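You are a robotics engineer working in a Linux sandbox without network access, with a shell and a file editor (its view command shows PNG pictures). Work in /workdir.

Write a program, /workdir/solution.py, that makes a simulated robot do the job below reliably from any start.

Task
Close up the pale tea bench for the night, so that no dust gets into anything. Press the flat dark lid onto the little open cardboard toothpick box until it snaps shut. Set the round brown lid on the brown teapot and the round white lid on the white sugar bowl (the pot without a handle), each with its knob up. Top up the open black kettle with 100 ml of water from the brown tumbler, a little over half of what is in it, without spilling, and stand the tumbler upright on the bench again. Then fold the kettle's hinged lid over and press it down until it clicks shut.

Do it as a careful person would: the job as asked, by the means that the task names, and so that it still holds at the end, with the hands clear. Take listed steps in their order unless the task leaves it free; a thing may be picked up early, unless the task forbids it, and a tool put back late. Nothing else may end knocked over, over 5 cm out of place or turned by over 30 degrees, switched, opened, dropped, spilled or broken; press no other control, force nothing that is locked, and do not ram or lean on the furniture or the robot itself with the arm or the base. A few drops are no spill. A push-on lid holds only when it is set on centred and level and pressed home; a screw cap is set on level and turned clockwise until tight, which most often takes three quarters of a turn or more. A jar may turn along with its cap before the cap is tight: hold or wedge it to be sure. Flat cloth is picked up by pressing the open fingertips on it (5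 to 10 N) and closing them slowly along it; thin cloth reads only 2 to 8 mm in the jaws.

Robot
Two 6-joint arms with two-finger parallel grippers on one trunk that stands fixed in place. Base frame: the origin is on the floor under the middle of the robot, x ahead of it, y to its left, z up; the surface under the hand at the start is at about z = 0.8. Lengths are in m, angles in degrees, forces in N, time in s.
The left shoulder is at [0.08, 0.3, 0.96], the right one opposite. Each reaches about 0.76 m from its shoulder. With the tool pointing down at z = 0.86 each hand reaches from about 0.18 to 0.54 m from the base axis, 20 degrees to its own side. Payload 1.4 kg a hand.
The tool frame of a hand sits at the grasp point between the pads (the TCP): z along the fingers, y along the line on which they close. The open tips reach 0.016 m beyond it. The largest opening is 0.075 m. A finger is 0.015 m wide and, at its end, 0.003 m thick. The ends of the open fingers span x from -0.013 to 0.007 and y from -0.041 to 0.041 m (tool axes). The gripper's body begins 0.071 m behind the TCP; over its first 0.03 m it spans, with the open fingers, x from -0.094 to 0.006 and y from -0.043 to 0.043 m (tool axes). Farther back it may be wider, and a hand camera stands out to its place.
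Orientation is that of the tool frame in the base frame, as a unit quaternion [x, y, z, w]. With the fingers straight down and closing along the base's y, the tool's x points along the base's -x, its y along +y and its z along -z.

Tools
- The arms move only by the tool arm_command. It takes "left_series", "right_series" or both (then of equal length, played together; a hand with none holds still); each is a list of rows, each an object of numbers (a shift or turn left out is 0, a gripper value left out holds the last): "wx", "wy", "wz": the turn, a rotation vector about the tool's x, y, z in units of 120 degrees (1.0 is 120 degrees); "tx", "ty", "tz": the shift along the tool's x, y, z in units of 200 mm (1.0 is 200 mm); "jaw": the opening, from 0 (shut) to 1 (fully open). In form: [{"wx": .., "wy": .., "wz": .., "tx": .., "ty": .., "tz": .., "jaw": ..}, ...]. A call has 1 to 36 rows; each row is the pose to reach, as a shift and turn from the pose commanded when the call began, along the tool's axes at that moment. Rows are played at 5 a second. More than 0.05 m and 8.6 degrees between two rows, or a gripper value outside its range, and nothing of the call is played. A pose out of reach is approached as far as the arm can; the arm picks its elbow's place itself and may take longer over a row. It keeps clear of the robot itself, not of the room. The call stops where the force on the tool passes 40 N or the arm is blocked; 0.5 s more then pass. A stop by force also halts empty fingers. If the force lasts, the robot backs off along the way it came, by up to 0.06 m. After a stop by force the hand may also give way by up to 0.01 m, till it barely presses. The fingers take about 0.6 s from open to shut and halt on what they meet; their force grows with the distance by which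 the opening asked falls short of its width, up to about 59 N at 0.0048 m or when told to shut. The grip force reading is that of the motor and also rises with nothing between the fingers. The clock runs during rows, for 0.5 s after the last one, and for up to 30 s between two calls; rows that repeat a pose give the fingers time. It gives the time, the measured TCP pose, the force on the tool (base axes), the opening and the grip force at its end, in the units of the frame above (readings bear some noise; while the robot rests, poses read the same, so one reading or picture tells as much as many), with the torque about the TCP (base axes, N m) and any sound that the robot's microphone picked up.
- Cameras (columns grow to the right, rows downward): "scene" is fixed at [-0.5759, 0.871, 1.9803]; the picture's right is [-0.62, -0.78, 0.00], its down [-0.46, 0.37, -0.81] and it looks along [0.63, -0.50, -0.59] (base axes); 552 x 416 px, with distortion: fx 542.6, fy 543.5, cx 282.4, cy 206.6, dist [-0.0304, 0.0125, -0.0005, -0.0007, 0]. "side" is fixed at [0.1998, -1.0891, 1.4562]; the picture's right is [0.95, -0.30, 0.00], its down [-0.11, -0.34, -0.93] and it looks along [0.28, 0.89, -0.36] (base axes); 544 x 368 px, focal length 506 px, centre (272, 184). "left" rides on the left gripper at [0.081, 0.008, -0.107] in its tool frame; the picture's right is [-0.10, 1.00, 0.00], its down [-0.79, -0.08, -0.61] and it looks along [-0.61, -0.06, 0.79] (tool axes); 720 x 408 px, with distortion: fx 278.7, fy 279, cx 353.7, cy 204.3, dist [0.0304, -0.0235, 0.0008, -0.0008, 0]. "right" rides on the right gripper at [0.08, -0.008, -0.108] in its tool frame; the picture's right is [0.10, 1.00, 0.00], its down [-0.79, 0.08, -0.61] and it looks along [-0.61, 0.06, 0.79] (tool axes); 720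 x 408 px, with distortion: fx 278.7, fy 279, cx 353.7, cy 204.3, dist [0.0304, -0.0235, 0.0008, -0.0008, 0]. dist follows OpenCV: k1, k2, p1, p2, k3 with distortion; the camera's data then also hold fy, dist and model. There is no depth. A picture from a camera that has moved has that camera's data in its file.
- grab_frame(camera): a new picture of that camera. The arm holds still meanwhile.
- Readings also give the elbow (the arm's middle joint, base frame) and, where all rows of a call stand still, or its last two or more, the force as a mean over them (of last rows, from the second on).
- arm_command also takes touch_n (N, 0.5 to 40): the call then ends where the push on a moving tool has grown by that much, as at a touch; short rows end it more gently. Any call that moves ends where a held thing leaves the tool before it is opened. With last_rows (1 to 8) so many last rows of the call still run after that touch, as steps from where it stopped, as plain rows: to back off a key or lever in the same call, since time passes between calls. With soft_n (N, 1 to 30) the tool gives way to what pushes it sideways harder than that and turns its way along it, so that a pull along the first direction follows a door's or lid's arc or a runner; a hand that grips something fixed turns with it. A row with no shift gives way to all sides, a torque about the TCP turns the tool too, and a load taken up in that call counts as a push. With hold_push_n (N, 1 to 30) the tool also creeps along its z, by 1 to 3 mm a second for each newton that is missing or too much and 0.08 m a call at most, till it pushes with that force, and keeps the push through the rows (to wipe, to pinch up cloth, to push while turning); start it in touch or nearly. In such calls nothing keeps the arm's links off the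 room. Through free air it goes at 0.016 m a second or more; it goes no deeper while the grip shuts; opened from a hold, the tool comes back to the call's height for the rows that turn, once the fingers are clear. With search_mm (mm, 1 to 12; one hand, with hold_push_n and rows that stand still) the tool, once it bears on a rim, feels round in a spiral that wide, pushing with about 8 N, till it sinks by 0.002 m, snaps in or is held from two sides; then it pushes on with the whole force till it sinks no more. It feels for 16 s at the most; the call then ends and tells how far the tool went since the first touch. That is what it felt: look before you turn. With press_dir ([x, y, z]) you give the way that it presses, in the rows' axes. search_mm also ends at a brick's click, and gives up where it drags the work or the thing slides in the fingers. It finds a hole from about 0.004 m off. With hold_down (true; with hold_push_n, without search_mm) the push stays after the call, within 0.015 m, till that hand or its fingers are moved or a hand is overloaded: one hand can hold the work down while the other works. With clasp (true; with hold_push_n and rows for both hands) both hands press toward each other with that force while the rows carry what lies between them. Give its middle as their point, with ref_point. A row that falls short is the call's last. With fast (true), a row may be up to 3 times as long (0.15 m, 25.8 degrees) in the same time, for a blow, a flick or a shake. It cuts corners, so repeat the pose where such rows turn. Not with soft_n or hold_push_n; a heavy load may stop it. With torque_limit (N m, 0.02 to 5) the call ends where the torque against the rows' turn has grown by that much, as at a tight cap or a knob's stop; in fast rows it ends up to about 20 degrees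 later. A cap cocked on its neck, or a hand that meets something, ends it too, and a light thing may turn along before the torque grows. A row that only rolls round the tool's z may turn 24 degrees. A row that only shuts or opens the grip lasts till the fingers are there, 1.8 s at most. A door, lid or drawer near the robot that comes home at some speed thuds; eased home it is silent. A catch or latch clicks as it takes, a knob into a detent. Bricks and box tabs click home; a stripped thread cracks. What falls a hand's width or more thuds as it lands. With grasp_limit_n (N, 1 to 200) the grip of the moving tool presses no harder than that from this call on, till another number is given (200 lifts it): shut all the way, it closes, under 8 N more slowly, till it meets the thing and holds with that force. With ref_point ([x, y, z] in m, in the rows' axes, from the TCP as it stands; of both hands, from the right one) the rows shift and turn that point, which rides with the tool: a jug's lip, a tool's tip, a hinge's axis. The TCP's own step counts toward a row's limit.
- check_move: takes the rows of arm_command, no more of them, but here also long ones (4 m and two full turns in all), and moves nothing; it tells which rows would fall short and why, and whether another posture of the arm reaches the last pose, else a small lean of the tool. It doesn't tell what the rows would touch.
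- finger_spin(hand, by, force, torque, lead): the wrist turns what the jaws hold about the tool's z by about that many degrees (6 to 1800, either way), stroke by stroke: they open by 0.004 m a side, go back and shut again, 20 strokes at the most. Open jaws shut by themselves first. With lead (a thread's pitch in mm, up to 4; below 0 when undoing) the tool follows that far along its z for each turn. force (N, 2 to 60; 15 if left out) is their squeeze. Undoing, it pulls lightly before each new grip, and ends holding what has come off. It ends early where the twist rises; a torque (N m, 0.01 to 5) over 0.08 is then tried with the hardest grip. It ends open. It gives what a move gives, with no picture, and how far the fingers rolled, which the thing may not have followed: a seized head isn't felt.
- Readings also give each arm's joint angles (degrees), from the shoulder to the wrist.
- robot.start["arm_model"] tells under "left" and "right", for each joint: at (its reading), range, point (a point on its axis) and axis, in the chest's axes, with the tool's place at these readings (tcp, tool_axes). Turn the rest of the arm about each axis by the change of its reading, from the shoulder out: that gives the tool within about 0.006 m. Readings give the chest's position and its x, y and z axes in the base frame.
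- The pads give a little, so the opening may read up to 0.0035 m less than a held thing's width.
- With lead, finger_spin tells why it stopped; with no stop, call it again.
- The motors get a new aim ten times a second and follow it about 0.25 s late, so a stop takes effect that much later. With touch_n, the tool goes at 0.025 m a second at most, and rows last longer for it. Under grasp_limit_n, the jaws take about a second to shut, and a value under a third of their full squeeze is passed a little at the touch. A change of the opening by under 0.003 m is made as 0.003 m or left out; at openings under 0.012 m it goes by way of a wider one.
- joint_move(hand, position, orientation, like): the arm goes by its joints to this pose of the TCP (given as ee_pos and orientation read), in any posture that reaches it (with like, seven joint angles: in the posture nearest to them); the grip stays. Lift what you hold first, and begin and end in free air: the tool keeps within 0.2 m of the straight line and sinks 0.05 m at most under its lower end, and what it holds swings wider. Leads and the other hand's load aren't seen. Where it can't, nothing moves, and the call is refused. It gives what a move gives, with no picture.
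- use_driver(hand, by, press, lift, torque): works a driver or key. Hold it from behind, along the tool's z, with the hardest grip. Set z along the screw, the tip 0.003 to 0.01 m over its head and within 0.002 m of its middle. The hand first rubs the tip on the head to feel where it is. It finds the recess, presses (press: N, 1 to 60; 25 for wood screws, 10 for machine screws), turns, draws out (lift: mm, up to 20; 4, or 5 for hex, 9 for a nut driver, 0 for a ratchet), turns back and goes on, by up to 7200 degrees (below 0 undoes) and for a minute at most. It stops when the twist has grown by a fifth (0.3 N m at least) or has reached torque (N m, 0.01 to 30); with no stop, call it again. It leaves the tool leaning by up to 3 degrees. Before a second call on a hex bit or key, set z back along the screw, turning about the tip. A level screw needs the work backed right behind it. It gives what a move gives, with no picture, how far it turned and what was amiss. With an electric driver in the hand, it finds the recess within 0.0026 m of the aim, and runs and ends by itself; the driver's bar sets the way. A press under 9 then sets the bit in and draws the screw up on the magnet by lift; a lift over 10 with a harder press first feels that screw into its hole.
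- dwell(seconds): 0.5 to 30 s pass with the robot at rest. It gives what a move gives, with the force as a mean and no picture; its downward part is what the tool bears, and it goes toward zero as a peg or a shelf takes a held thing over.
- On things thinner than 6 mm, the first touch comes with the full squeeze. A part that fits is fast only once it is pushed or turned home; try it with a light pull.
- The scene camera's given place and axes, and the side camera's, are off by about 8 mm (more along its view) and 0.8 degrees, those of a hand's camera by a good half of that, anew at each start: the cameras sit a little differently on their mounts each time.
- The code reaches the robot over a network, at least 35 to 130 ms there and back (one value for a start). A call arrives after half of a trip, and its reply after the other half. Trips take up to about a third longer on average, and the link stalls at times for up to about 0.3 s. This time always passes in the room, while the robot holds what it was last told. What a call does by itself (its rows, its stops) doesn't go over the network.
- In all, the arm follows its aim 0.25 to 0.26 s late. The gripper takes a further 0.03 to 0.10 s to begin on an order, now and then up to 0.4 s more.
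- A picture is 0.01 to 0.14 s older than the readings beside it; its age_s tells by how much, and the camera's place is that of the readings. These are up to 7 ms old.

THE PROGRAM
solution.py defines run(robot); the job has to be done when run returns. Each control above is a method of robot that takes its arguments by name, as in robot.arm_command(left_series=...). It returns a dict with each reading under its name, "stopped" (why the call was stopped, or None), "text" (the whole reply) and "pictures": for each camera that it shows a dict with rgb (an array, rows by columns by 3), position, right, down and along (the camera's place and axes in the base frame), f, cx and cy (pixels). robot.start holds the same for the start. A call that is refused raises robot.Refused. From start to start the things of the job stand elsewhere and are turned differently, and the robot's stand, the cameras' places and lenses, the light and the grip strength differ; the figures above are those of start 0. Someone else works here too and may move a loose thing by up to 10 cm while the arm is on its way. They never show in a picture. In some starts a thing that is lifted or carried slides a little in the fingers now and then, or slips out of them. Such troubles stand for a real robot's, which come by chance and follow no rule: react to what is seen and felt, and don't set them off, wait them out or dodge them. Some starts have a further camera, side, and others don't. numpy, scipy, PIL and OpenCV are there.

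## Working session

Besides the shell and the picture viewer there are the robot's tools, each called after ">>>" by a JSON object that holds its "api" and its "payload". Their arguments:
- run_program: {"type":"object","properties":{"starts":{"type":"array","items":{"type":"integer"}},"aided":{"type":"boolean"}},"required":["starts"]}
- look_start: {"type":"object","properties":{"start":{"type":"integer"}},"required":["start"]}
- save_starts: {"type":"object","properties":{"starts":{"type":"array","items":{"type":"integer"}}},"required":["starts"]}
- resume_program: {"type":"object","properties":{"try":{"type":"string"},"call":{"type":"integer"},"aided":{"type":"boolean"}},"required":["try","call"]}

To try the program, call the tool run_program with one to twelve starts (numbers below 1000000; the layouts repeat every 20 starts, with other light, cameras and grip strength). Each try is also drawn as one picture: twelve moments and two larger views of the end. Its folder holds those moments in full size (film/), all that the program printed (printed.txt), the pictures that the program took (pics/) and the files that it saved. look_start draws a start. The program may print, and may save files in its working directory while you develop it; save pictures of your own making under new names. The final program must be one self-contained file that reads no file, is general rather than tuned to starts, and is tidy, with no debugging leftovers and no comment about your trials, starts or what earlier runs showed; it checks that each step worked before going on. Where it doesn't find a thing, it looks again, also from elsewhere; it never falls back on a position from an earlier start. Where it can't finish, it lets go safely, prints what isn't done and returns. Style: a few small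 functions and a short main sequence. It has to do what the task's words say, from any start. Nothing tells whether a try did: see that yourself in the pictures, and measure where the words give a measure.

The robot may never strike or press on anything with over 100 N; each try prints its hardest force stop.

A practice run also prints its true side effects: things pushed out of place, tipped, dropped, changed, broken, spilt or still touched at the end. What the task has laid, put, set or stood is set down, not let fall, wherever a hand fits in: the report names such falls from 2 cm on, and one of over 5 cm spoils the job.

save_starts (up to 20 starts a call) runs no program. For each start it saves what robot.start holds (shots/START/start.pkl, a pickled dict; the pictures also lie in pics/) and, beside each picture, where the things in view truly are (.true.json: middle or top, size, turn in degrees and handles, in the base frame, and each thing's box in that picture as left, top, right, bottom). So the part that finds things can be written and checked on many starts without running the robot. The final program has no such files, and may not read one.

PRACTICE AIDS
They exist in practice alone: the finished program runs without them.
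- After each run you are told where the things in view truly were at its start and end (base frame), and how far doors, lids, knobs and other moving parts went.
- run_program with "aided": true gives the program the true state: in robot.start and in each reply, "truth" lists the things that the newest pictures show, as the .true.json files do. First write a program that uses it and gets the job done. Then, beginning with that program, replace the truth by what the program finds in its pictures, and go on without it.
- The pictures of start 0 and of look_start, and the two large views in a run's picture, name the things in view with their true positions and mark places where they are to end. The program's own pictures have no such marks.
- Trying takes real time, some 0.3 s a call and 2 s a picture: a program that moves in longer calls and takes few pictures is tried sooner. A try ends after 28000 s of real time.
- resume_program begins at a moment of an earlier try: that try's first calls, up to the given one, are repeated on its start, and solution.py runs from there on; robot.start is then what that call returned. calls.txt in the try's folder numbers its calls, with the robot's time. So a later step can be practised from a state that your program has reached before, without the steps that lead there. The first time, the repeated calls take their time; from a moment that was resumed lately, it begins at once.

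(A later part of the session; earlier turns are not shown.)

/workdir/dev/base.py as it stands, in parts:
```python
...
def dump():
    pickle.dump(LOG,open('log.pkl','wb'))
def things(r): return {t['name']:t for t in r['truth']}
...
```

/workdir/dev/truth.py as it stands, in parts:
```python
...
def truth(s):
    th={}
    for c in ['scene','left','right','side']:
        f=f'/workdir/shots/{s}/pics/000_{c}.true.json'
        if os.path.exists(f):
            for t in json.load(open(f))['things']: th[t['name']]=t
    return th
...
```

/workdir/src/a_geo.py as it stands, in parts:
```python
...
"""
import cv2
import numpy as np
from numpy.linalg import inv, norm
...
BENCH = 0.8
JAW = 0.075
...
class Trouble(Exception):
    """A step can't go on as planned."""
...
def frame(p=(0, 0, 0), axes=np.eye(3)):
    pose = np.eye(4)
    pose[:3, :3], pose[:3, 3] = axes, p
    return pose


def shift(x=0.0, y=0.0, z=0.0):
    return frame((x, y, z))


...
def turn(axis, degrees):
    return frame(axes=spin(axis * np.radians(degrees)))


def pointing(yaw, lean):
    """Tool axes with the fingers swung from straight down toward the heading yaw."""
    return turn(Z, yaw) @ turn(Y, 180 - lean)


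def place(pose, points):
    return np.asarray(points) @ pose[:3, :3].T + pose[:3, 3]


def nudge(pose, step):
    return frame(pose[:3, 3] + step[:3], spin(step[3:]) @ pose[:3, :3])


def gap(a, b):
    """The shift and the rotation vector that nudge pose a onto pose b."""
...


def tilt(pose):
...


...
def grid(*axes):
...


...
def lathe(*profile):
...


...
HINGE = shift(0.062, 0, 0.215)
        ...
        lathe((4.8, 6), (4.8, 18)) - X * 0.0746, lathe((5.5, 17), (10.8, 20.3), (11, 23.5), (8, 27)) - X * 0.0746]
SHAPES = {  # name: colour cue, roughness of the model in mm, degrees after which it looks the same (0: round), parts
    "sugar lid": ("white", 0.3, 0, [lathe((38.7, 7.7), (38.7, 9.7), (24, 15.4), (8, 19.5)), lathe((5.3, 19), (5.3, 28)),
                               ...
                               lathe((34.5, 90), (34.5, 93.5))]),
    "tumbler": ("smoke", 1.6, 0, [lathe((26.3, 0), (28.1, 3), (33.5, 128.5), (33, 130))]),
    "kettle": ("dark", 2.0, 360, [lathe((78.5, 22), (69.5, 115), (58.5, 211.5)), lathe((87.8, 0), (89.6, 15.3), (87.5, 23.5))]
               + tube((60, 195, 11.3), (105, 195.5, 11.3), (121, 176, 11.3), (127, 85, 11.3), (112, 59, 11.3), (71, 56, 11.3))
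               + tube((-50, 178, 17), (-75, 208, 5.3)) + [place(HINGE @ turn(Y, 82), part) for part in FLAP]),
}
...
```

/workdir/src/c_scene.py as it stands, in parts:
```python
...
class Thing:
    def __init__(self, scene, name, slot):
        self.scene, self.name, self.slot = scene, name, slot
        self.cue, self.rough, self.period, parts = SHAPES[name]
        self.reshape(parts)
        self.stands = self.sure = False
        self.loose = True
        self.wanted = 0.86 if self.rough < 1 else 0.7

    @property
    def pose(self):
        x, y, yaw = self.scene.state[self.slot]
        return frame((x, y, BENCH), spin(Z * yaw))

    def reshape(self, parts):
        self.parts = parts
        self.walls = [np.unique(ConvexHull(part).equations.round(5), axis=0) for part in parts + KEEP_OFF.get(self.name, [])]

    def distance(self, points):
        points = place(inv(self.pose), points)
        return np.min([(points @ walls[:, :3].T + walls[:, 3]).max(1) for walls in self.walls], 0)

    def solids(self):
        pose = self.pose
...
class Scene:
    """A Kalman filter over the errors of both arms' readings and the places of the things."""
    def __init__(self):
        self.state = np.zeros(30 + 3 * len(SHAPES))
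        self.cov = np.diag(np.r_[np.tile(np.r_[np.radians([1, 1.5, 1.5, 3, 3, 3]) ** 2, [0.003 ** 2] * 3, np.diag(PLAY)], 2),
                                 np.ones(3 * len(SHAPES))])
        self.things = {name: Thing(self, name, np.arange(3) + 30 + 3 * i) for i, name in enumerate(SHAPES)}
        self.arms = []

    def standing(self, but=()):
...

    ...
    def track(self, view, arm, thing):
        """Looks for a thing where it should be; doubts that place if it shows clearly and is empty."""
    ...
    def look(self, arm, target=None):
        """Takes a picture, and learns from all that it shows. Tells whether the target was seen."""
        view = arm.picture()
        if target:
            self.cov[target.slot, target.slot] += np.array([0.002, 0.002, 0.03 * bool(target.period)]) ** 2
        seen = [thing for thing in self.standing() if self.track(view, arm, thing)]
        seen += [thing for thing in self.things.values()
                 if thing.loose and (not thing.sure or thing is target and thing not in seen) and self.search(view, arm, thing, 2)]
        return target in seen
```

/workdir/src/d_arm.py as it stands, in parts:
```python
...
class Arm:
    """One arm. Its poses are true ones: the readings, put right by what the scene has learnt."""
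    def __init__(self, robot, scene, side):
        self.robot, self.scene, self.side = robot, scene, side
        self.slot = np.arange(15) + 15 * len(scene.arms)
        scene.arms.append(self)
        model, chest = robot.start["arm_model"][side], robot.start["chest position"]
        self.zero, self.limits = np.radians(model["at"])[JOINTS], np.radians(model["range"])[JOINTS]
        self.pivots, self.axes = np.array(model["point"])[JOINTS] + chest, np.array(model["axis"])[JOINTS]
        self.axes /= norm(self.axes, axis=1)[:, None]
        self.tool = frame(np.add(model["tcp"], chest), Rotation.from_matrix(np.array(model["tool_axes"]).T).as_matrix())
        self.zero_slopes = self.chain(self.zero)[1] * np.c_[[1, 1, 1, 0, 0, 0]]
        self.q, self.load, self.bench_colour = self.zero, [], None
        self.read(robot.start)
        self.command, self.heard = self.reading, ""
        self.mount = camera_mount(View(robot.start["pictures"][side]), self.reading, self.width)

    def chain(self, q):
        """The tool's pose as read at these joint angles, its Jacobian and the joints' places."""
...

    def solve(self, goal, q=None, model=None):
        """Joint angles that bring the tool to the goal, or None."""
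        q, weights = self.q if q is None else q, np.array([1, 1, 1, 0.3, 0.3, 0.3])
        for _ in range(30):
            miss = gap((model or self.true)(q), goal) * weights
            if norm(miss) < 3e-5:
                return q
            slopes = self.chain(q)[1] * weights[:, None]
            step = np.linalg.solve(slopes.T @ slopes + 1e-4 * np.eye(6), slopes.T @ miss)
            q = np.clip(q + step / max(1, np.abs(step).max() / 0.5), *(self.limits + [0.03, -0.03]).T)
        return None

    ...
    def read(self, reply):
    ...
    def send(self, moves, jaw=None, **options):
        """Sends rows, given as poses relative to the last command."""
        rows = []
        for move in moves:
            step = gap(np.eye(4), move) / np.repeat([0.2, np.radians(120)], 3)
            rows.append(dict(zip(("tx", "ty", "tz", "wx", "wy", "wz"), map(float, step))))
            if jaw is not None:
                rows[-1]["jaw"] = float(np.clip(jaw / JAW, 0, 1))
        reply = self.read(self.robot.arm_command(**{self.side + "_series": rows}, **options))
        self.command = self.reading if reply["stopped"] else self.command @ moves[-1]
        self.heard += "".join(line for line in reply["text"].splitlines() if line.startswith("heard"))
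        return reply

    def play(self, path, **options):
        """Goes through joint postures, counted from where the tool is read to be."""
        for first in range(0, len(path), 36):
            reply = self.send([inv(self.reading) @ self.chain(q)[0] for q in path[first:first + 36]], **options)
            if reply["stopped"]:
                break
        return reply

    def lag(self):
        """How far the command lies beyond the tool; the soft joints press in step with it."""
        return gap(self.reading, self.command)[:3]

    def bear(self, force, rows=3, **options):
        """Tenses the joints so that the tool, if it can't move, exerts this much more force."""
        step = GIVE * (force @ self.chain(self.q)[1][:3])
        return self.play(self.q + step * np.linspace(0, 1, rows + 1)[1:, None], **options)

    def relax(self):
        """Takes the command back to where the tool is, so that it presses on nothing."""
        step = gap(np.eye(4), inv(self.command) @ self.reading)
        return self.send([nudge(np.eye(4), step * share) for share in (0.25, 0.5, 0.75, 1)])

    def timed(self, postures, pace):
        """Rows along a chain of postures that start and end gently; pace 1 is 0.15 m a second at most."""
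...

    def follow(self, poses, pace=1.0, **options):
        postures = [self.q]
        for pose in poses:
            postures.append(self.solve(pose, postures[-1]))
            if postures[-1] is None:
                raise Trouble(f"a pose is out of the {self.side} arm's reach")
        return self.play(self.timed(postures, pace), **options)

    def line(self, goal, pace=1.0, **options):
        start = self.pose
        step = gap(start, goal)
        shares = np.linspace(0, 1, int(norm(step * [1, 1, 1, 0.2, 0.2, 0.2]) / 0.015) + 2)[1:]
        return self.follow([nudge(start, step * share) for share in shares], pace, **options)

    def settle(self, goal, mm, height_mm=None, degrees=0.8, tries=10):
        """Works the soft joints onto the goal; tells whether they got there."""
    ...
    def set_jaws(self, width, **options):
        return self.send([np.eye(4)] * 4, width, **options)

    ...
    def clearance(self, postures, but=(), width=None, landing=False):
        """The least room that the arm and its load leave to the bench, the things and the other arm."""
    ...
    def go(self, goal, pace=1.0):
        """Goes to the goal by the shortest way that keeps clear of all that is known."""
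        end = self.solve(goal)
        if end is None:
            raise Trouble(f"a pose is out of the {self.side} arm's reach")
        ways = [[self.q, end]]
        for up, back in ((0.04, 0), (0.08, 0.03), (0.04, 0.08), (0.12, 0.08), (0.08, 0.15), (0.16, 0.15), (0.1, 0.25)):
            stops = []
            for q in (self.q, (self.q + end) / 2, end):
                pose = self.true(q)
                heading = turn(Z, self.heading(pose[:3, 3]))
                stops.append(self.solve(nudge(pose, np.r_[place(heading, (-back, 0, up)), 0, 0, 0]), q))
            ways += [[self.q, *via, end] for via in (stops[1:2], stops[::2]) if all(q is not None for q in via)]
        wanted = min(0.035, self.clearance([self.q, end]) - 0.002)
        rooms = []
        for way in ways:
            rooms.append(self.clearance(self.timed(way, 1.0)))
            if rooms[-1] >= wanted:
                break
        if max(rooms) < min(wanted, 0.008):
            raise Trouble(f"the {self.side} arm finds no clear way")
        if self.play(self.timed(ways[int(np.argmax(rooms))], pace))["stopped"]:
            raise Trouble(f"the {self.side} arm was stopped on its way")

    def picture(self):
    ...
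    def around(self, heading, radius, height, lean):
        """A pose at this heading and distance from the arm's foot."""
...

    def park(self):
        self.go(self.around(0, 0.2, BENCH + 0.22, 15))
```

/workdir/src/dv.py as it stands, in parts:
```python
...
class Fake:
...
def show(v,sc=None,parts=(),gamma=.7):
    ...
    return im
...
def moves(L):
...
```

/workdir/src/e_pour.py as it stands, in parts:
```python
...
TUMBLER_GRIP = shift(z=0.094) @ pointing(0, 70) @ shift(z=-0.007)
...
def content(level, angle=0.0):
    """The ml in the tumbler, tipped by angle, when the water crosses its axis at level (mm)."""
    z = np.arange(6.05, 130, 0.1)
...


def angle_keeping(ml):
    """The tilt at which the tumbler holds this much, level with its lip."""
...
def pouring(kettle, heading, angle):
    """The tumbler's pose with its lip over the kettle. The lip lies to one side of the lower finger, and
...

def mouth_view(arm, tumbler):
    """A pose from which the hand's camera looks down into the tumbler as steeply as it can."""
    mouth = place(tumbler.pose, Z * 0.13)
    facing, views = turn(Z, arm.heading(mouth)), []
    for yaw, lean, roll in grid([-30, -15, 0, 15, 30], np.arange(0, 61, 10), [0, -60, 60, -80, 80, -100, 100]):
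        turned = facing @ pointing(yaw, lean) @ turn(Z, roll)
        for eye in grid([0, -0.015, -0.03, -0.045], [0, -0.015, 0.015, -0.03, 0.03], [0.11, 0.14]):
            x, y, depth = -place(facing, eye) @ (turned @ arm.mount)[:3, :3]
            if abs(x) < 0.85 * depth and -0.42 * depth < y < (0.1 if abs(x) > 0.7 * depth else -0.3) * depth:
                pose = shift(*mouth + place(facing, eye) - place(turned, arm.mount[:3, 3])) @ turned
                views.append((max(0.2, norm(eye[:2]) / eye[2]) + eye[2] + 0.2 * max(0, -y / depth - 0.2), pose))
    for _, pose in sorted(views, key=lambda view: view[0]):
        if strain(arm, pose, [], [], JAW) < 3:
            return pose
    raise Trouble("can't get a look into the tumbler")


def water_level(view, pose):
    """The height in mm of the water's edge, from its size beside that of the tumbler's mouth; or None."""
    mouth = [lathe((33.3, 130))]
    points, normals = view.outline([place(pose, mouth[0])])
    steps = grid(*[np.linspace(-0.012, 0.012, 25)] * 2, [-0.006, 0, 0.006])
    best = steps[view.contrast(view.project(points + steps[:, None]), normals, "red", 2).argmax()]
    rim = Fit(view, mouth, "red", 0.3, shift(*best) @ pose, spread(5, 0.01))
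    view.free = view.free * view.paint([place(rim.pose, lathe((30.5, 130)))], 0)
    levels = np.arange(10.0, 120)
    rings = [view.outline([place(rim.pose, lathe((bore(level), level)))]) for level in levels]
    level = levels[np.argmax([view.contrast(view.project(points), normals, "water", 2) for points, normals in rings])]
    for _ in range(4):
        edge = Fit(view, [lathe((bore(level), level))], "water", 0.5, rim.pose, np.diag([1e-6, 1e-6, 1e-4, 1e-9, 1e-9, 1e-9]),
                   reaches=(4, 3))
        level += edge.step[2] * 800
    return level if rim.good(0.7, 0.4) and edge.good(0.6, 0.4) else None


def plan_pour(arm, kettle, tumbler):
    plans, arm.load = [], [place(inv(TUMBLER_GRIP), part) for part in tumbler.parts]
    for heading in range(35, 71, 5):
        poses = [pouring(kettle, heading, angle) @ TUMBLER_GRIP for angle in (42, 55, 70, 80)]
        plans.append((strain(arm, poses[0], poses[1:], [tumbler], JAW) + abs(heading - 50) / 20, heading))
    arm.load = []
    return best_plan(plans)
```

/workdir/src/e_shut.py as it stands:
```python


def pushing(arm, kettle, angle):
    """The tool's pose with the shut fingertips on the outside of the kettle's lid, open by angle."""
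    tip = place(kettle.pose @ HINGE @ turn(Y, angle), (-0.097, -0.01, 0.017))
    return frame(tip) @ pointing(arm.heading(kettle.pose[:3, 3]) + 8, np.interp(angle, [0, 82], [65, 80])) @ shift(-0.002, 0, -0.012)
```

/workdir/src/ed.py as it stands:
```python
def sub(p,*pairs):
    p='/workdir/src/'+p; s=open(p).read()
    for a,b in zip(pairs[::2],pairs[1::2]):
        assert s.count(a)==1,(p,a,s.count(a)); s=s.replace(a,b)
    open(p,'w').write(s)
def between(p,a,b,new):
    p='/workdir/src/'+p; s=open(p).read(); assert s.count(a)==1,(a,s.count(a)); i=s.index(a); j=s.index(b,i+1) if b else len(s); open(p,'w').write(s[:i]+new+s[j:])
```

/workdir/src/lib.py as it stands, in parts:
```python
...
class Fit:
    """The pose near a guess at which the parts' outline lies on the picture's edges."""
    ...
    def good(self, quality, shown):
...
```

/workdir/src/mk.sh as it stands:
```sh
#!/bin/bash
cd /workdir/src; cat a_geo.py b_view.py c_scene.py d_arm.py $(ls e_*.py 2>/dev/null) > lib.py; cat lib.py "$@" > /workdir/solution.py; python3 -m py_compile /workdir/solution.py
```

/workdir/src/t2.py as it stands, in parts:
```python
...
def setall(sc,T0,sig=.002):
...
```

View /workdir/view/a.png

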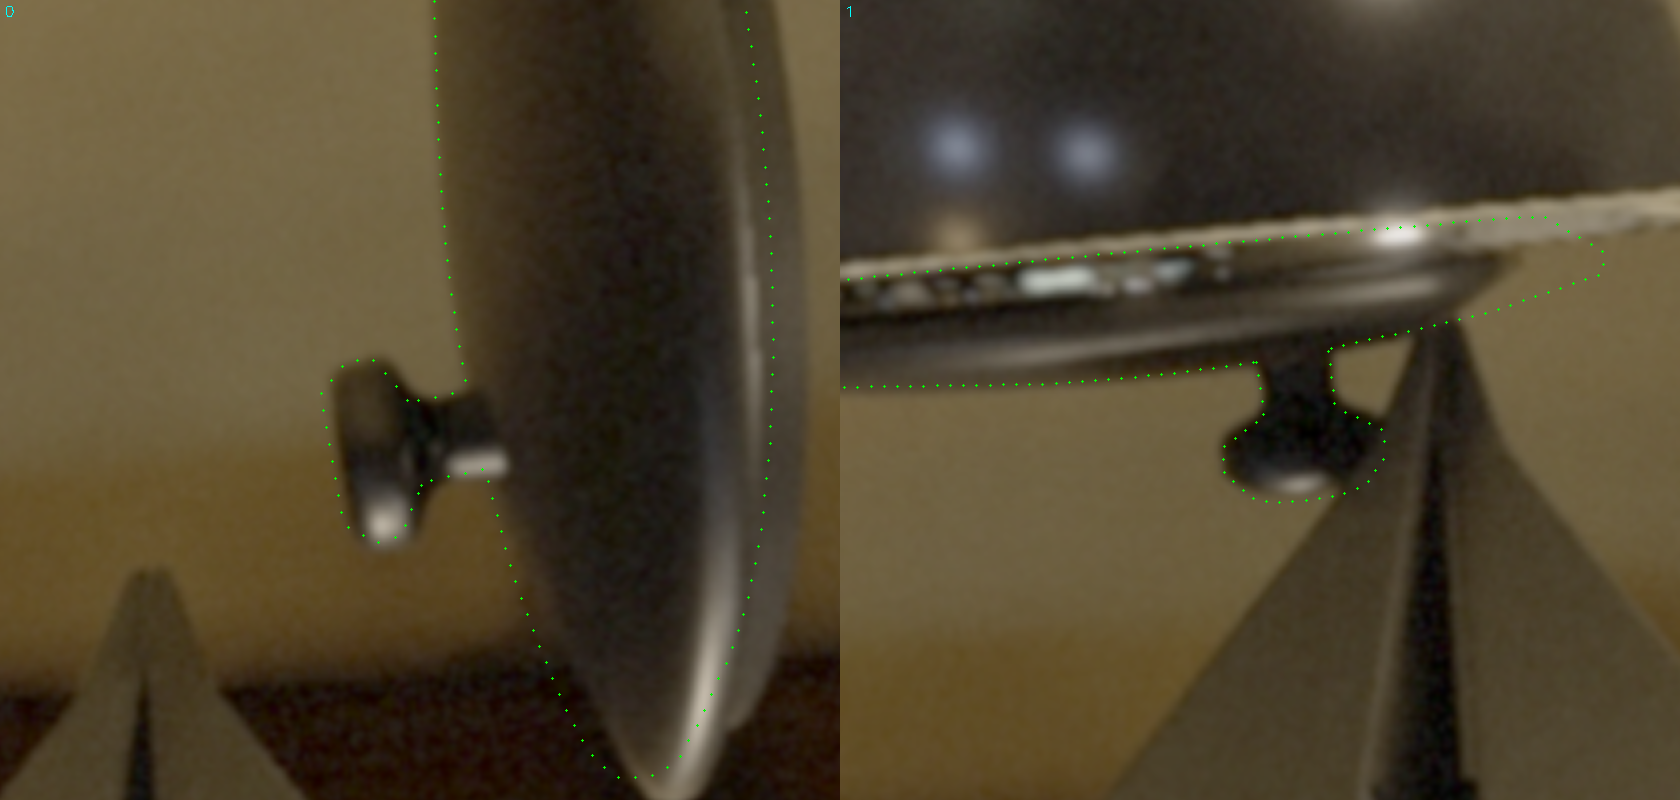

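```bash
cd /workdir/src; cp -r /workdir/src /workdir/dev/src_v1; rm e_shut.py; python3 - <<'E'
from ed import *
between('a_geo.py','HINGE = ','SHAPES = ','''def hinge(angle):
    return shift(0.062, 0, 0.215) @ turn(Y, angle)


OPEN = 82
FLAP = np.maximum(lathe((50, -6), (55.5, -2), (55.5, 1.5), (45, 4.5), (25, 7.5)), [-0.047, -1, -1]) - X * 0.059
KNOB = [part - X * 0.0746 for part in (lathe((5.5, 17), (10.8, 20.3), (11, 23.5), (8, 26.5)), lathe((4.8, 6), (4.8, 18)))]
''')
sub('a_geo.py','[place(HINGE @ turn(Y, 82), part) for part in FLAP]),','[place(hinge(OPEN), FLAP)]),\n    "kettle\'s knob": ("dark", 1.0, 360, [place(hinge(OPEN), part) for part in KNOB]),')
sub('a_geo.py','lathe((26.3, 0), (28.1, 3), (33.5, 128.5), (33, 130))','lathe((26.3, 0), (28.1, 3), (29.9, 45), (31.7, 87), (33.5, 128.5), (33, 130))')
sub('a_geo.py','import cv2\n','from contextlib import suppress\n\nimport cv2\n')
sub('c_scene.py','''        self.arms = []
''','''        self.knob = self.things.pop("kettle's knob")
        self.knob.slot = self.things["kettle"].slot
        self.arms, self.heard, self.lid_angle, self.water = [], "", OPEN, []

    def swing_lid(self, angle):
        kettle, self.lid_angle = self.things["kettle"], angle
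        kettle.reshape(kettle.parts[:-1] + [place(hinge(angle), FLAP)])
        self.knob.reshape([place(hinge(angle), part) for part in KNOB])
''')
sub('c_scene.py','''        seen = [thing for thing in self.standing() if self.track(view, arm, thing)]''','''        seen = [thing for thing in self.standing() + [self.knob] * (target is self.knob) if self.track(view, arm, thing)]''')
sub('d_arm.py','self.q, self.load, self.bench_colour = self.zero, [], None','self.q, self.thing, self.held, self.bench_colour = self.zero, None, None, None')
sub('d_arm.py','self.command, self.heard = self.reading, ""','self.command = self.reading')
sub('d_arm.py','''    def solve(self''','''    @property
    def load(self):
        return [place(self.held, part) for part in self.thing.parts] if self.thing else []

    def solve(self''')
between('d_arm.py','        reply = self.read(self.robot.arm_command','    def bear(','''        try:
            reply = self.read(self.robot.arm_command(**{self.side + "_series": rows}, **options))
        except self.robot.Refused as refusal:
            raise Trouble(f"a move was refused: {refusal}")
        self.command = self.reading if reply["stopped"] else self.command @ moves[-1]
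        self.scene.heard += "".join(line for line in reply["text"].splitlines() if line.startswith("heard"))
        if reply["stopped"]:
            raise Trouble(f"the {self.side} arm was stopped: {reply['stopped']}")

    def play(self, path):
        """Goes through joint postures, counted from where the tool is read to be."""
        for first in range(0, len(path), 36):
            self.send([inv(self.reading) @ self.chain(q)[0] for q in path[first:first + 36]])

''')
sub('d_arm.py','def bear(self, force, rows=3, **options):','def bear(self, force):')
sub('d_arm.py','return self.play(self.q + step * np.linspace(0, 1, rows + 1)[1:, None], **options)','self.play([self.q + step * share for share in (0.3, 0.7, 1)])')
sub('d_arm.py','return self.send([nudge(np.eye(4)','self.send([nudge(np.eye(4)')
sub('d_arm.py','def follow(self, poses, pace=1.0, **options):','def follow(self, poses, pace=1.0):')
sub('d_arm.py','return self.play(self.timed(postures, pace), **options)','self.play(self.timed(postures, pace))')
sub('d_arm.py','def line(self, goal, pace=1.0, **options):','def line(self, goal, pace=1.0):')
sub('d_arm.py','return self.follow([nudge(start, step * share) for share in shares], pace, **options)','self.follow([nudge(start, step * share) for share in shares], pace)')
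sub('d_arm.py','return self.send([np.eye(4)] * 4, width, **options)','self.send([np.eye(4)] * 4, width, **options)')
sub('d_arm.py','''        if self.play(self.timed(ways[int(np.argmax(rooms))], pace))["stopped"]:
            raise Trouble(f"the {self.side} arm was stopped on its way")''','''        self.play(self.timed(ways[int(np.argmax(rooms))], pace))''')
sub('d_arm.py','''    def park(self):
        self.go(self.around(0, 0.2, BENCH + 0.22, 15))''','''    @property
    def home(self):
        return self.around(0, 0.2, BENCH + 0.22, 15)

    def park(self):
        if norm(gap(self.pose, self.home)[:3]) > 0.03:
            self.go(self.home)''')
E
cat > e_job.py <<'E'


# ---------------------------------------------------------------- finding, picking up and setting down

VIEWPOINTS = [(40, 0.24, 0.24, 20), (25, 0.27, 0.32, 25), (22, 0.28, 0.26, 52), (5, 0.22, 0.22, 15), (55, 0.27, 0.2, 10),
              (-10, 0.25, 0.25, 15), (45, 0.3, 0.3, 45), (20, 0.28, 0.2, 0), (5, 0.32, 0.3, 45)]


def rise(pose, height):
    return shift(z=height) @ pose


def survey(scene, wanted, least=0):
    """Looks over the bench with both hands, from ever new viewpoints, until the wanted things are found."""
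    for count, (heading, radius, height, lean) in enumerate(VIEWPOINTS):
        if count >= least and all(thing.sure for thing in wanted):
            break
        for arm in scene.arms:
            with suppress(Trouble):
                arm.go(arm.around(-heading * np.sign(arm.pivots[0, 1]), radius, BENCH + height, lean))
                scene.look(arm)
                if heading > 30:
                    arm.park()
    for arm in scene.arms:
        arm.park()
    missing = [thing.name for thing in wanted if not thing.sure]
    if missing:
        raise Trouble("can't find the " + " or the ".join(missing))


def strain(arm, poses, but=(), width=None):
    """How awkward it is for the arm to go through these poses; infinite if it can't."""
    postures = [arm.solve(arm.around(arm.heading(poses[0][:3, 3]), 0.35, BENCH + 0.1, 20), arm.zero)]
    for pose in poses:
        postures.append(arm.solve(pose, postures[-1]))
        if postures[-1] is None:
            return np.inf
    postures = np.array(postures[1:])
    room = arm.clearance(postures, but, width, landing=True)
    margin = np.degrees(np.minimum(postures - arm.limits[:, 0], arm.limits[:, 1] - postures).min(0))
    cramp = (np.maximum(0, 1 - margin / [20, 20, 35, 10, 30, 15]) ** 2).sum()
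    twist = norm((postures[0] - arm.limits.mean(1))[4:] * [1, 0.5]) ** 2
    return 6 * cramp + twist + 4 * max(0, 1 - room / 0.025) if room > 0.002 else np.inf


def cheapest(plans):
    return min(plans, key=lambda plan: plan[0])


def best_plan(plans):
    cost, plan = cheapest(plans)
    if cost == np.inf:
        raise Trouble("no way is within reach and clear of the other things")
    return plan


def confirm(arm, thing):
    """Looks at a thing; tells whether it is still where it was thought to be."""
    before = thing.pose
    return arm.scene.look(arm, thing) and norm(gap(before, thing.pose) * [1, 1, 1, 0.05, 0.05, 0.05]) < 0.015


def grasp(arm, thing, grip, width, squeeze, backs):
    """Closes the fingers at a pose in the thing's frame, and looks again from these distances on the way."""
    arm.set_jaws(min(JAW, width + 0.024))
    start = thing.pose @ grip @ shift(z=-backs[0])
    arm.go(start)
    for back in backs:
        arm.settle(thing.pose @ grip @ shift(z=-back), 3, tries=3)
        if not confirm(arm, thing):
            arm.line(start)
            raise Trouble(f"the {thing.name} isn't where it was")
    arm.line(thing.pose @ grip, 0.5)
    arm.settle(thing.pose @ grip, 1.2, 2)
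    arm.set_jaws(0, grasp_limit_n=squeeze)
    if abs(arm.width - width) > 0.004:
        let_go(arm)
        raise Trouble(f"the fingers missed the {thing.name}")


def lift(arm, thing, weight):
    """Takes up what the fingers have closed on."""
    pose = arm.pose
    arm.thing, arm.held = thing, inv(pose) @ thing.pose
    thing.stands = thing.loose = False
    arm.bear(Z * weight)
    arm.line(rise(pose, 0.03), 0.5)
    check_hold(arm)


def check_hold(arm):
    """Sees how the held thing sits in the fingers now."""
    prior = np.diag(np.r_[np.array([4, 1.5, 4]) / 1000, np.radians([3, 8, 3])] ** 2)
    centred = [place(arm.held, part) for part in arm.thing.parts]
    for starts in ([(0, 0, 0)], grid([-0.006, 0, 0.006], [-0.006, 0, 0.006], [-0.2, 0, 0.2])):
        if arm.width < 0.006:
            break
        view = arm.picture()
        view.pose, view.free = arm.mount, view.unladen
        fit = max((Fit(view, centred, arm.thing.cue, arm.thing.rough, np.eye(4), prior, np.r_[x, 0, z, 0, pitch, 0],
                       (10, 8, 6, 4, 3, 3)) for x, z, pitch in starts), key=lambda fit: fit.quality)
        if fit.good(0.7 if len(starts) == 1 else 0.55, 0.3):
            arm.held = fit.pose @ arm.held
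            return
        arm.set_jaws(0)
    raise Trouble(f"the {arm.thing.name} has slipped")


def lower(arm, pose):
    """Sets the held thing down on a pose from just above; returns how far above it has come to rest."""
    goal = pose @ inv(arm.held)
    arm.line(rise(goal, 0.014), 0.5)
    arm.settle(rise(goal, 0.014), 1, 3)
    for height in (0.008, 0.003, -0.002, -0.004):
        arm.line(rise(goal, height), 0.4)
    return arm.pose[2, 3] - goal[2, 3]


def let_go(arm, back=0.06):
    arm.relax()
    arm.set_jaws(min(JAW, max(arm.width, 0.02) + 0.02))
    arm.thing = None
    arm.line(arm.pose @ shift(z=-back), 0.6)


def put_back(arm):
    """Stands the held thing where it came from, or on the nearest free spot."""
    thing = arm.thing
    spots = sorted(grid(*[np.linspace(-0.08, 0.08, 9)] * 2), key=norm)
    poses = (shift(*spot) @ thing.pose for spot in spots)
    pose = next((pose for pose in poses if strain(arm, [pose @ inv(arm.held)]) < np.inf), thing.pose)
    arm.go(rise(pose @ inv(arm.held), 0.04), 0.6)
    with suppress(Trouble):
        check_hold(arm)
    lower(arm, pose)
    arm.scene.state[thing.slot[:2]] = pose[:2, 3]
    thing.stands = thing.loose = True
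    let_go(arm, 0.08)
    arm.scene.look(arm, thing)


def press(arm, sound, newtons):
    """Presses straight down, harder and harder, until the sound is heard."""
    for _ in range(0, newtons, 3):
        if sound not in arm.scene.heard:
            arm.bear(-3 * Z)
    arm.relax()
    return sound in arm.scene.heard


# ---------------------------------------------------------------- the loose lids

def lid_grips(lid):
    """Ways to hold a lid, as (penalty, the tool's pose in the lid's frame, width)."""
    if lid.period:
        return [((lean / 20) ** 2 + 20 * width,
                 shift(z=0.002 + 0.004 * np.sin(np.radians(lean))) @ pointing(yaw, lean) @ shift(-0.001, 0, -0.016), width)
                for yaw, width in ((0, 0.037), (90, 0.062)) for lean in (0, 15, 30, 40)]
    knob = lid.parts[-1]
    widest = knob[knob[:, 0] == knob[:, 0].max()].mean(0)
    return [((lean / 30) ** 2, shift(z=widest[2]) @ pointing(0, lean) @ shift(-0.001, 0, -0.0095), 2 * widest[0] - 0.001)
            for lean in (0, 15, 30, 40, 48, 55)]


def hovering(tool):
    return rise(tool, 0.065 - 0.025 * abs(np.sin(np.radians(tilt(tool))))) @ shift(z=-0.01)


def seatings(arm, lid, base, height, grip, width):
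    """The turns in which a lid so held can go on its base, as (cost, its pose in the base's frame)."""
    seats = [shift(z=height) @ turn(Z, angle) for angle in range(0, 360, lid.period or 15)]
    tools = [base.pose @ seat @ grip for seat in seats]
    return [(strain(arm, [tool, hovering(tool)], [lid, base], width + 0.015), seat) for tool, seat in zip(tools, seats)]


def plan_lid(scene, lid, base, height):
    plans = []
    for arm in scene.arms:
        for penalty, grip, width in lid_grips(lid):
            grips = [turn(Z, angle) @ grip for angle in range(0, 360, lid.period or 15)]
            cost, grip = cheapest((strain(arm, [lid.pose @ grip, lid.pose @ grip @ shift(z=-0.06)], [lid],
                                          min(JAW, width + 0.024)), grip) for grip in grips)
            if cost < np.inf:
                cost += penalty + cheapest(seatings(arm, lid, base, height, grip, width))[0]
            plans.append((cost, (arm, grip, width)))
    return best_plan(plans)


def fetch_lid(scene, lid, base, height, squeeze):
    arm, grip, width = plan_lid(scene, lid, base, height)
    grasp(arm, lid, grip, width, squeeze, (0.06, 0.022))
    lift(arm, lid, 0.5)
    return arm


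def bring_over(arm, base, height):
    """Carries the held lid to just over its base, wherever that is by now; returns the pose it is to have."""
    for _ in range(4):
        seat = best_plan(seatings(arm, arm.thing, base, height, inv(arm.held), arm.width))
        goal = hovering(base.pose @ seat @ inv(arm.held))
        arm.go(goal)
        arm.settle(goal, 3, tries=3)
        check_hold(arm)
        before = base.pose
        if confirm(arm, base):
            return base.pose @ seat
        if norm(gap(before, base.pose)) < 0.01:
            base.sure = False
            survey(arm.scene, [base])
    raise Trouble(f"can't get a clear look at the {base.name}")


def cover(base, lid, height):
    base.reshape(base.parts + [part + Z * height for part in lid.parts])


def shut_box(scene, lid, box):
    arm = fetch_lid(scene, lid, box, 0.013, 25)
    for newtons in (12, 18, 24):
        pose = bring_over(arm, box, 0.013)
        if lower(arm, pose) > -0.004 and press(arm, "snap", newtons):
            let_go(arm)
            return cover(box, lid, 0.013)
        arm.line(rise(arm.pose, 0.03))
    raise Trouble("the box's lid doesn't snap on")


def set_lid(scene, lid, pot):
    height = {"teapot": 0.087, "sugar bowl": 0.058}[pot.name]
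    arm = fetch_lid(scene, lid, pot, height, 30)
    for _ in range(3):
        pose = bring_over(arm, pot, height)
        if abs(lower(arm, pose)) < 0.0035:
            let_go(arm)
            return cover(pot, lid, height)
        arm.line(rise(arm.pose, 0.03))
    raise Trouble(f"the lid doesn't sit on the {pot.name}")
E
python3 - <<'E'
from ed import *
between('e_pour.py','def mouth_view','def water_level','''def mouth_views(arm, tumbler):
    """Poses from which the hand's camera looks down into the tumbler, the steepest first."""
    mouth = place(tumbler.pose, Z * 0.13)
    facing, views = turn(Z, arm.heading(mouth)), []
    for yaw, lean, roll in grid([-30, -15, 0, 15, 30], np.arange(0, 61, 10), [0, -60, 60, -80, 80, -100, 100]):
        turned = facing @ pointing(yaw, lean) @ turn(Z, roll)
        for eye in grid([0, -0.015, -0.03, -0.045], [0, -0.015, 0.015, -0.03, 0.03], [0.11, 0.14]):
            x, y, depth = -place(facing, eye) @ (turned @ arm.mount)[:3, :3]
            if abs(x) < 0.85 * depth and -0.42 * depth < y < (0.1 if abs(x) > 0.7 * depth else -0.3) * depth:
                pose = shift(*mouth + place(facing, eye) - place(turned, arm.mount[:3, 3])) @ turned
                views.append((max(0.2, norm(eye[:2]) / eye[2]) + eye[2] + 0.2 * max(0, -y / depth - 0.2), pose))
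    return (pose for _, pose in sorted(views, key=lambda view: view[0]) if strain(arm, [pose]) < 3.5)


''')
between('e_pour.py','def plan_pour(',None,'''def measure_water(arm, tumbler):
    """The ml in the standing tumbler."""
    arm.set_jaws(JAW)
    for pose in islice(mouth_views(arm, tumbler), 0, 9, 4):
        arm.go(pose)
        level = water_level(arm.picture(), tumbler.pose)
        if level:
            return content(level)
    tumbler.sure = False
    raise Trouble("can't see the water in the tumbler")


def plan_pour(scene, tumbler, kettle):
    plans = []
    for arm in scene.arms:
        grips = [turn(Z, arm.heading(tumbler.pose[:3, 3]) + aside) for aside in (0, -15, 15, -30, 30)]
        tools = [frame(tumbler.pose[:3, 3]) @ facing @ TUMBLER_GRIP for facing in grips]
        cost, tool = cheapest((strain(arm, [tool, tool @ shift(z=-0.09), rise(tool, 0.22)], [tumbler]), tool) for tool in tools)
        for heading in range(35, 71, 5):
            poses = [pouring(kettle, heading, angle) @ TUMBLER_GRIP for angle in (42, 55, 70, 80)]
            plans.append((cost + strain(arm, poses, [tumbler]) + abs(heading - 50) / 20, (arm, tool, heading)))
    return best_plan(plans)


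def pour(arm, kettle, heading, angle):
    """Tips the held tumbler over the kettle, ever more slowly up to the angle, and brings it back upright."""
    tipped = lambda angle: pouring(kettle, heading, angle) @ inv(arm.held)
    high = rise(arm.pose, 0.19)
    arm.line(high, 0.6)
    arm.line(tipped(42), 0.5)
    try:
        arm.settle(tipped(42), 4, degrees=1, tries=3)
        for short in (26, 20, 13, 9, 6, 3.5, 2, 1, 0.4, 0, 0, 0, 0):
            if short in (26, 9, 2):
                check_hold(arm)
            arm.line(tipped(max(42, angle - short)), 0.3)
    finally:
        if arm.width > 0.006:
            arm.follow([tipped(55), tipped(42)], 0.5)
            arm.line(high, 0.5)


def top_up(scene, tumbler, kettle):
    """Pours until the level has fallen by the dose. Some water lags behind the tilt; each pour tells how much."""
    lag = 8
    for _ in range(4):
        arm = plan_pour(scene, tumbler, kettle)[0]
        scene.water.append(measure_water(arm, tumbler))
        wanted, left = scene.water[0] - DOSE, scene.water[-1]
        if left < wanted + 9:
            return print(f"Poured {scene.water[0] - left:.0f} ml into the kettle.")
        if len(scene.water) > 1:
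            lag = np.clip(lag + left - wanted - 3, 0, 25)
        arm, tool, heading = plan_pour(scene, tumbler, kettle)
        scene.state[tumbler.slot[2]] = np.arctan2(tool[1, 2], tool[0, 2])
        grasp(arm, tumbler, TUMBLER_GRIP, 0.065, 50, (0.09, 0.055))
        lift(arm, tumbler, 3.7 + left / 100)
        scene.look(arm, kettle)
        if not kettle.sure:
            raise Trouble("the kettle isn't where it was")
        pour(arm, kettle, heading, angle_keeping(wanted - lag))
        put_back(arm)
    raise Trouble("too little water comes out")


# ---------------------------------------------------------------- the kettle's lid

def plan_fold(scene, kettle):
    plans = []
    for arm in scene.arms:
        for yaw, lean in grid([60, 75, 90, 105], [70, 80, 88, 95]):
            grip = shift(-0.0746, 0, 0.022) @ pointing(yaw, lean) @ shift(-0.001, 0, -0.007)
            tools = [kettle.pose @ hinge(angle) @ grip for angle in np.linspace(scene.lid_angle, 0, 4)]
            cost = strain(arm, tools + [tools[0] @ shift(z=-0.07)], [kettle], 0.045)
            plans.append((cost + abs(yaw - 90) / 30 + (lean / 60) ** 2, (arm, grip)))
    return best_plan(plans)


def shut_kettle(scene, kettle):
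    """Folds the lid over by its knob and presses it down. If the knob isn't there, the lid may have fallen to."""
    arm, grip = plan_fold(scene, kettle)
    try:
        grasp(arm, scene.knob, hinge(scene.lid_angle) @ grip, 0.021, 20, (0.07, 0.03))
    except Trouble:
        scene.swing_lid(OPEN - scene.lid_angle)
        raise
    arm.follow([kettle.pose @ hinge(angle) @ grip for angle in np.linspace(scene.lid_angle, 0, 12)], 0.35)
    scene.swing_lid(0)
    clicked = press(arm, "click", 24)
    let_go(arm, 0.07)
    if not (clicked and scene.look(arm, scene.knob)):
        raise Trouble("the kettle's lid isn't shut")


# ---------------------------------------------------------------- the job

STEPS = [("shut the toothpick box", shut_box, "box lid", "box"),
         ("set the lid on the teapot", set_lid, "teapot lid", "teapot"),
         ("set the lid on the sugar bowl", set_lid, "sugar lid", "sugar bowl"),
         ("top up the kettle", top_up, "tumbler", "kettle"),
         ("shut the kettle", shut_kettle, "kettle")]


def withdraw(arm):
    """Empties the hand and takes it out of the way; what has fallen out of it is to be looked for again."""
    if arm.thing:
        arm.set_jaws(0)
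        if arm.width > 0.006:
            put_back(arm)
        else:
            arm.thing.sure, arm.thing.loose, arm.thing = False, True, None
    arm.park()


def persist(scene, step, *names):
    """Tries a step until it has worked; tells whether it has."""
    things, scene.heard = [scene.things[name] for name in names], ""
    for _ in range(7):
        try:
            survey(scene, things)
            step(scene, *things)
            return True
        except Trouble as trouble:
            print("Trouble:", trouble)
        finally:
            for arm in scene.arms:
                with suppress(Trouble):
                    withdraw(arm)
    return False


def run(robot):
    scene = Scene()
    for arm in [Arm(robot, scene, side) for side in ("left", "right")]:
        with suppress(Trouble):
            arm.line(shift(-0.02, 0, 0.04) @ arm.pose)
            arm.line(arm.home)
    with suppress(Trouble):
        survey(scene, scene.things.values(), least=3)
    for done, (_, *step) in enumerate(STEPS):
        if not persist(scene, *step):
            return print("Not done:", "; ".join(step[0] for step in STEPS[done:]))
    print("The tea bench is closed up.")
''')
sub('e_pour.py','LIP = ','DOSE = 100\nLIP = ')
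sub('a_geo.py','from contextlib import suppress\n','from contextlib import suppress\nfrom itertools import islice\n')
E
cat > tap.py <<'E'


# ---- DEV
import pickle, time, functools
LOG=[]; TRUTH={}; NOTE=[]
np.set_printoptions(precision=1,suppress=True,linewidth=160)
class Tap:
    def __init__(s,robot):
        s.r=robot; s.start=robot.start; s.Refused=robot.Refused; s.n=0; s.t=0; LOG.append(('start',{},robot.start))
    def __getattr__(s,name):
        f=getattr(s.r,name)
        def call(**kw):
            r=f(**kw); s.n+=1; s.t=r.get('time_s',s.t); q=dict(r)
            for t in r.get('truth',[]) or []: TRUTH[t['name']]=t
            if q.get('pictures'): q['pictures']={c:{**p,'rgb':cv2.imencode('.png',p['rgb'])[1]} for c,p in q['pictures'].items()}
            LOG.append((name,kw,q)); return r
        return call
def mm(a,b): return gap(a,b)*np.r_[[1000]*3,[57.3]*3]
def note(*a): NOTE.append('%d t%.0f p%d '%(ROBOT.n,ROBOT.t,sum(e[0]=='grab_frame' for e in LOG))+' '.join(str(x) for x in a))
def spy(name,show):
    f=globals()[name]
    def g(*a,**k):
        h=getattr(a[0],'held',None)
        try: r=f(*a,**k)
        except Trouble as e: note(name,'TROUBLE',e); raise
        note(name,*show(a,r,h)); return r
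    globals()[name]=g
spy('confirm',lambda a,r,h:(a[1].name,r,a[1].pose[:2,3]*1000))
spy('grasp',lambda a,r,h:(a[0].side,a[1].name,'w%.1f'%(a[0].width*1000),'lean%.0f'%(180-tilt(a[0].pose)),mm(a[1].pose@a[2],a[0].pose)))
spy('check_hold',lambda a,r,h:(mm(h,a[0].held),))
spy('lower',lambda a,r,h:('%.1f'%(r*1000),mm(a[1],a[0].pose@a[0].held),a[0].force))
spy('press',lambda a,r,h:(r,a[0].scene.heard))
spy('let_go',lambda a,r,h:())
spy('survey',lambda a,r,h:())
spy('measure_water',lambda a,r,h:('%.1f'%r,))
spy('pour',lambda a,r,h:(a[2],'%.1f'%a[3]))
_pic=Arm.picture
def _picture(arm):
    v=_pic(arm); sc=arm.scene
    LOG.append(('mark',{},dict(side=arm.side,state=sc.state.copy(),cov=sc.cov.astype('f4'),q=[a.q for a in sc.arms],w=[a.width for a in sc.arms],thing=arm.thing and arm.thing.name,held=arm.held,lid=sc.lid_angle,
        flags={n:(t.stands,t.sure,t.loose,len(t.parts)) for n,t in sc.things.items()})))
    return v
Arm.picture=_picture
_run=run
def run(robot):
    global ROBOT
    ROBOT=Tap(robot)
    try: _run(ROBOT)
    finally: pickle.dump(LOG,open('log.pkl','wb')); open('notes.txt','w').write('\n'.join(NOTE)+'\n')
E
./mk.sh tap.py; cat > t6.py <<'E'
from t2 import *
def world(s):
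    r=Fake(truth.start(s)); sc=Scene(); arms=[Arm(r,sc,x) for x in('left','right')]; setall(sc,truth.truth(s))
    for a in arms: a.q=a.solve(a.home)
    for t in sc.things.values(): t.sure=True
    return sc
if __name__=='__main__':
  for s in truth.starts():
    sc=world(s); T=sc.things; t0=time.time(); o=[]
    for l,b,h in(('box lid','box',.013),('teapot lid','teapot',.087),('sugar lid','sugar bowl',.058)):
        try: p=plan_lid(sc,T[l],T[b],h); o.append((p[0].side[0],round(180-tilt(p[1])),round(p[2]*1000))); T[l].stands=False; cover(T[b],T[l],h)
        except Trouble: o.append('FAIL')
    try: p=plan_pour(sc,T['tumbler'],T['kettle']); o.append((p[0].side[0],p[2],len(list(islice(mouth_views(p[0],T['tumbler']),9)))))
    except Trouble: o.append('FAIL')
    try: p=plan_fold(sc,T['kettle']); o.append((p[0].side[0],round(180-tilt(p[1])),round(np.degrees(np.arctan2(p[1][1,2],p[1][0,2])))))
    except Trouble: o.append('FAIL')
    print(s,*o,round(time.time()-t0))
E
python3 t6.py
```

```text
0 ('l', 30, 62) ('r', 30, 15) ('r', 48, 18) ('l', 50, 9) ('l', 80, 90) 14
2 ('l', 0, 37) ('r', 30, 15) ('r', 55, 18) ('l', 50, 9) ('r', 80, 105) 13
3 ('l', 15, 62) ('r', 48, 15) ('r', 48, 18) ('l', 60, 9) ('l', 88, 90) 12
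4 ('l', 30, 62) ('r', 30, 15) ('l', 30, 18) ('l', 50, 9) ('l', 70, 90) 12
5 ('l', 15, 37) ('r', 30, 15) ('r', 30, 18) ('l', 50, 9) ('r', 80, 105) 13
6 ('l', 0, 37) ('r', 40, 15) ('r', 55, 18) ('l', 55, 9) ('l', 70, 90) 13
7 ('l', 0, 37) ('r', 30, 15) ('r', 30, 18) ('l', 50, 9) ('r', 70, 105) 13
8 ('l', 0, 37) ('r', 0, 15) ('r', 40, 18) ('l', 50, 9) ('r', 80, 105) 12
9 ('l', 15, 62) ('r', 30, 15) ('r', 40, 18) ('l', 50, 9) ('r', 80, 90) 12
10 ('l', 30, 37) ('r', 40, 15) ('r', 40, 18) ('l', 60, 9) ('l', 88, 90) 12
11 ('r', 15, 37) ('r', 40, 15) ('r', 30, 18) ('l', 50, 9) ('r', 70, 90) 12
12 ('l', 0, 37) ('r', 15, 15) ('r', 30, 18) ('l', 50, 9) ('l', 80, 90) 13
13 ('l', 0, 37) ('r', 48, 15) ('l', 40, 18) ('l', 50, 9) ('l', 70, 90) 13
14 ('l', 30, 62) ('r', 30, 15) ('r', 15, 18) ('l', 50, 9) ('r', 70, 90) 13
15 ('l', 0, 37) ('r', 40, 15) ('r', 40, 18) ('l', 50, 9) ('r', 80, 105) 13
16 ('l', 30, 62) ('r', 30, 15) ('r', 30, 18) ('l', 50, 9) ('l', 80, 90) 14
17 ('l', 0, 37) ('r', 40, 15) ('l', 48, 18) ('l', 55, 9) ('l', 70, 90) 15
18 ('l', 30, 62) ('r', 40, 15) ('l', 40, 18) ('l', 50, 9) ('l', 70, 90) 13
19 ('l', 15, 37) ('r', 30, 15) ('l', 40, 18) ('l', 50, 9) ('l', 70, 90) 14
```

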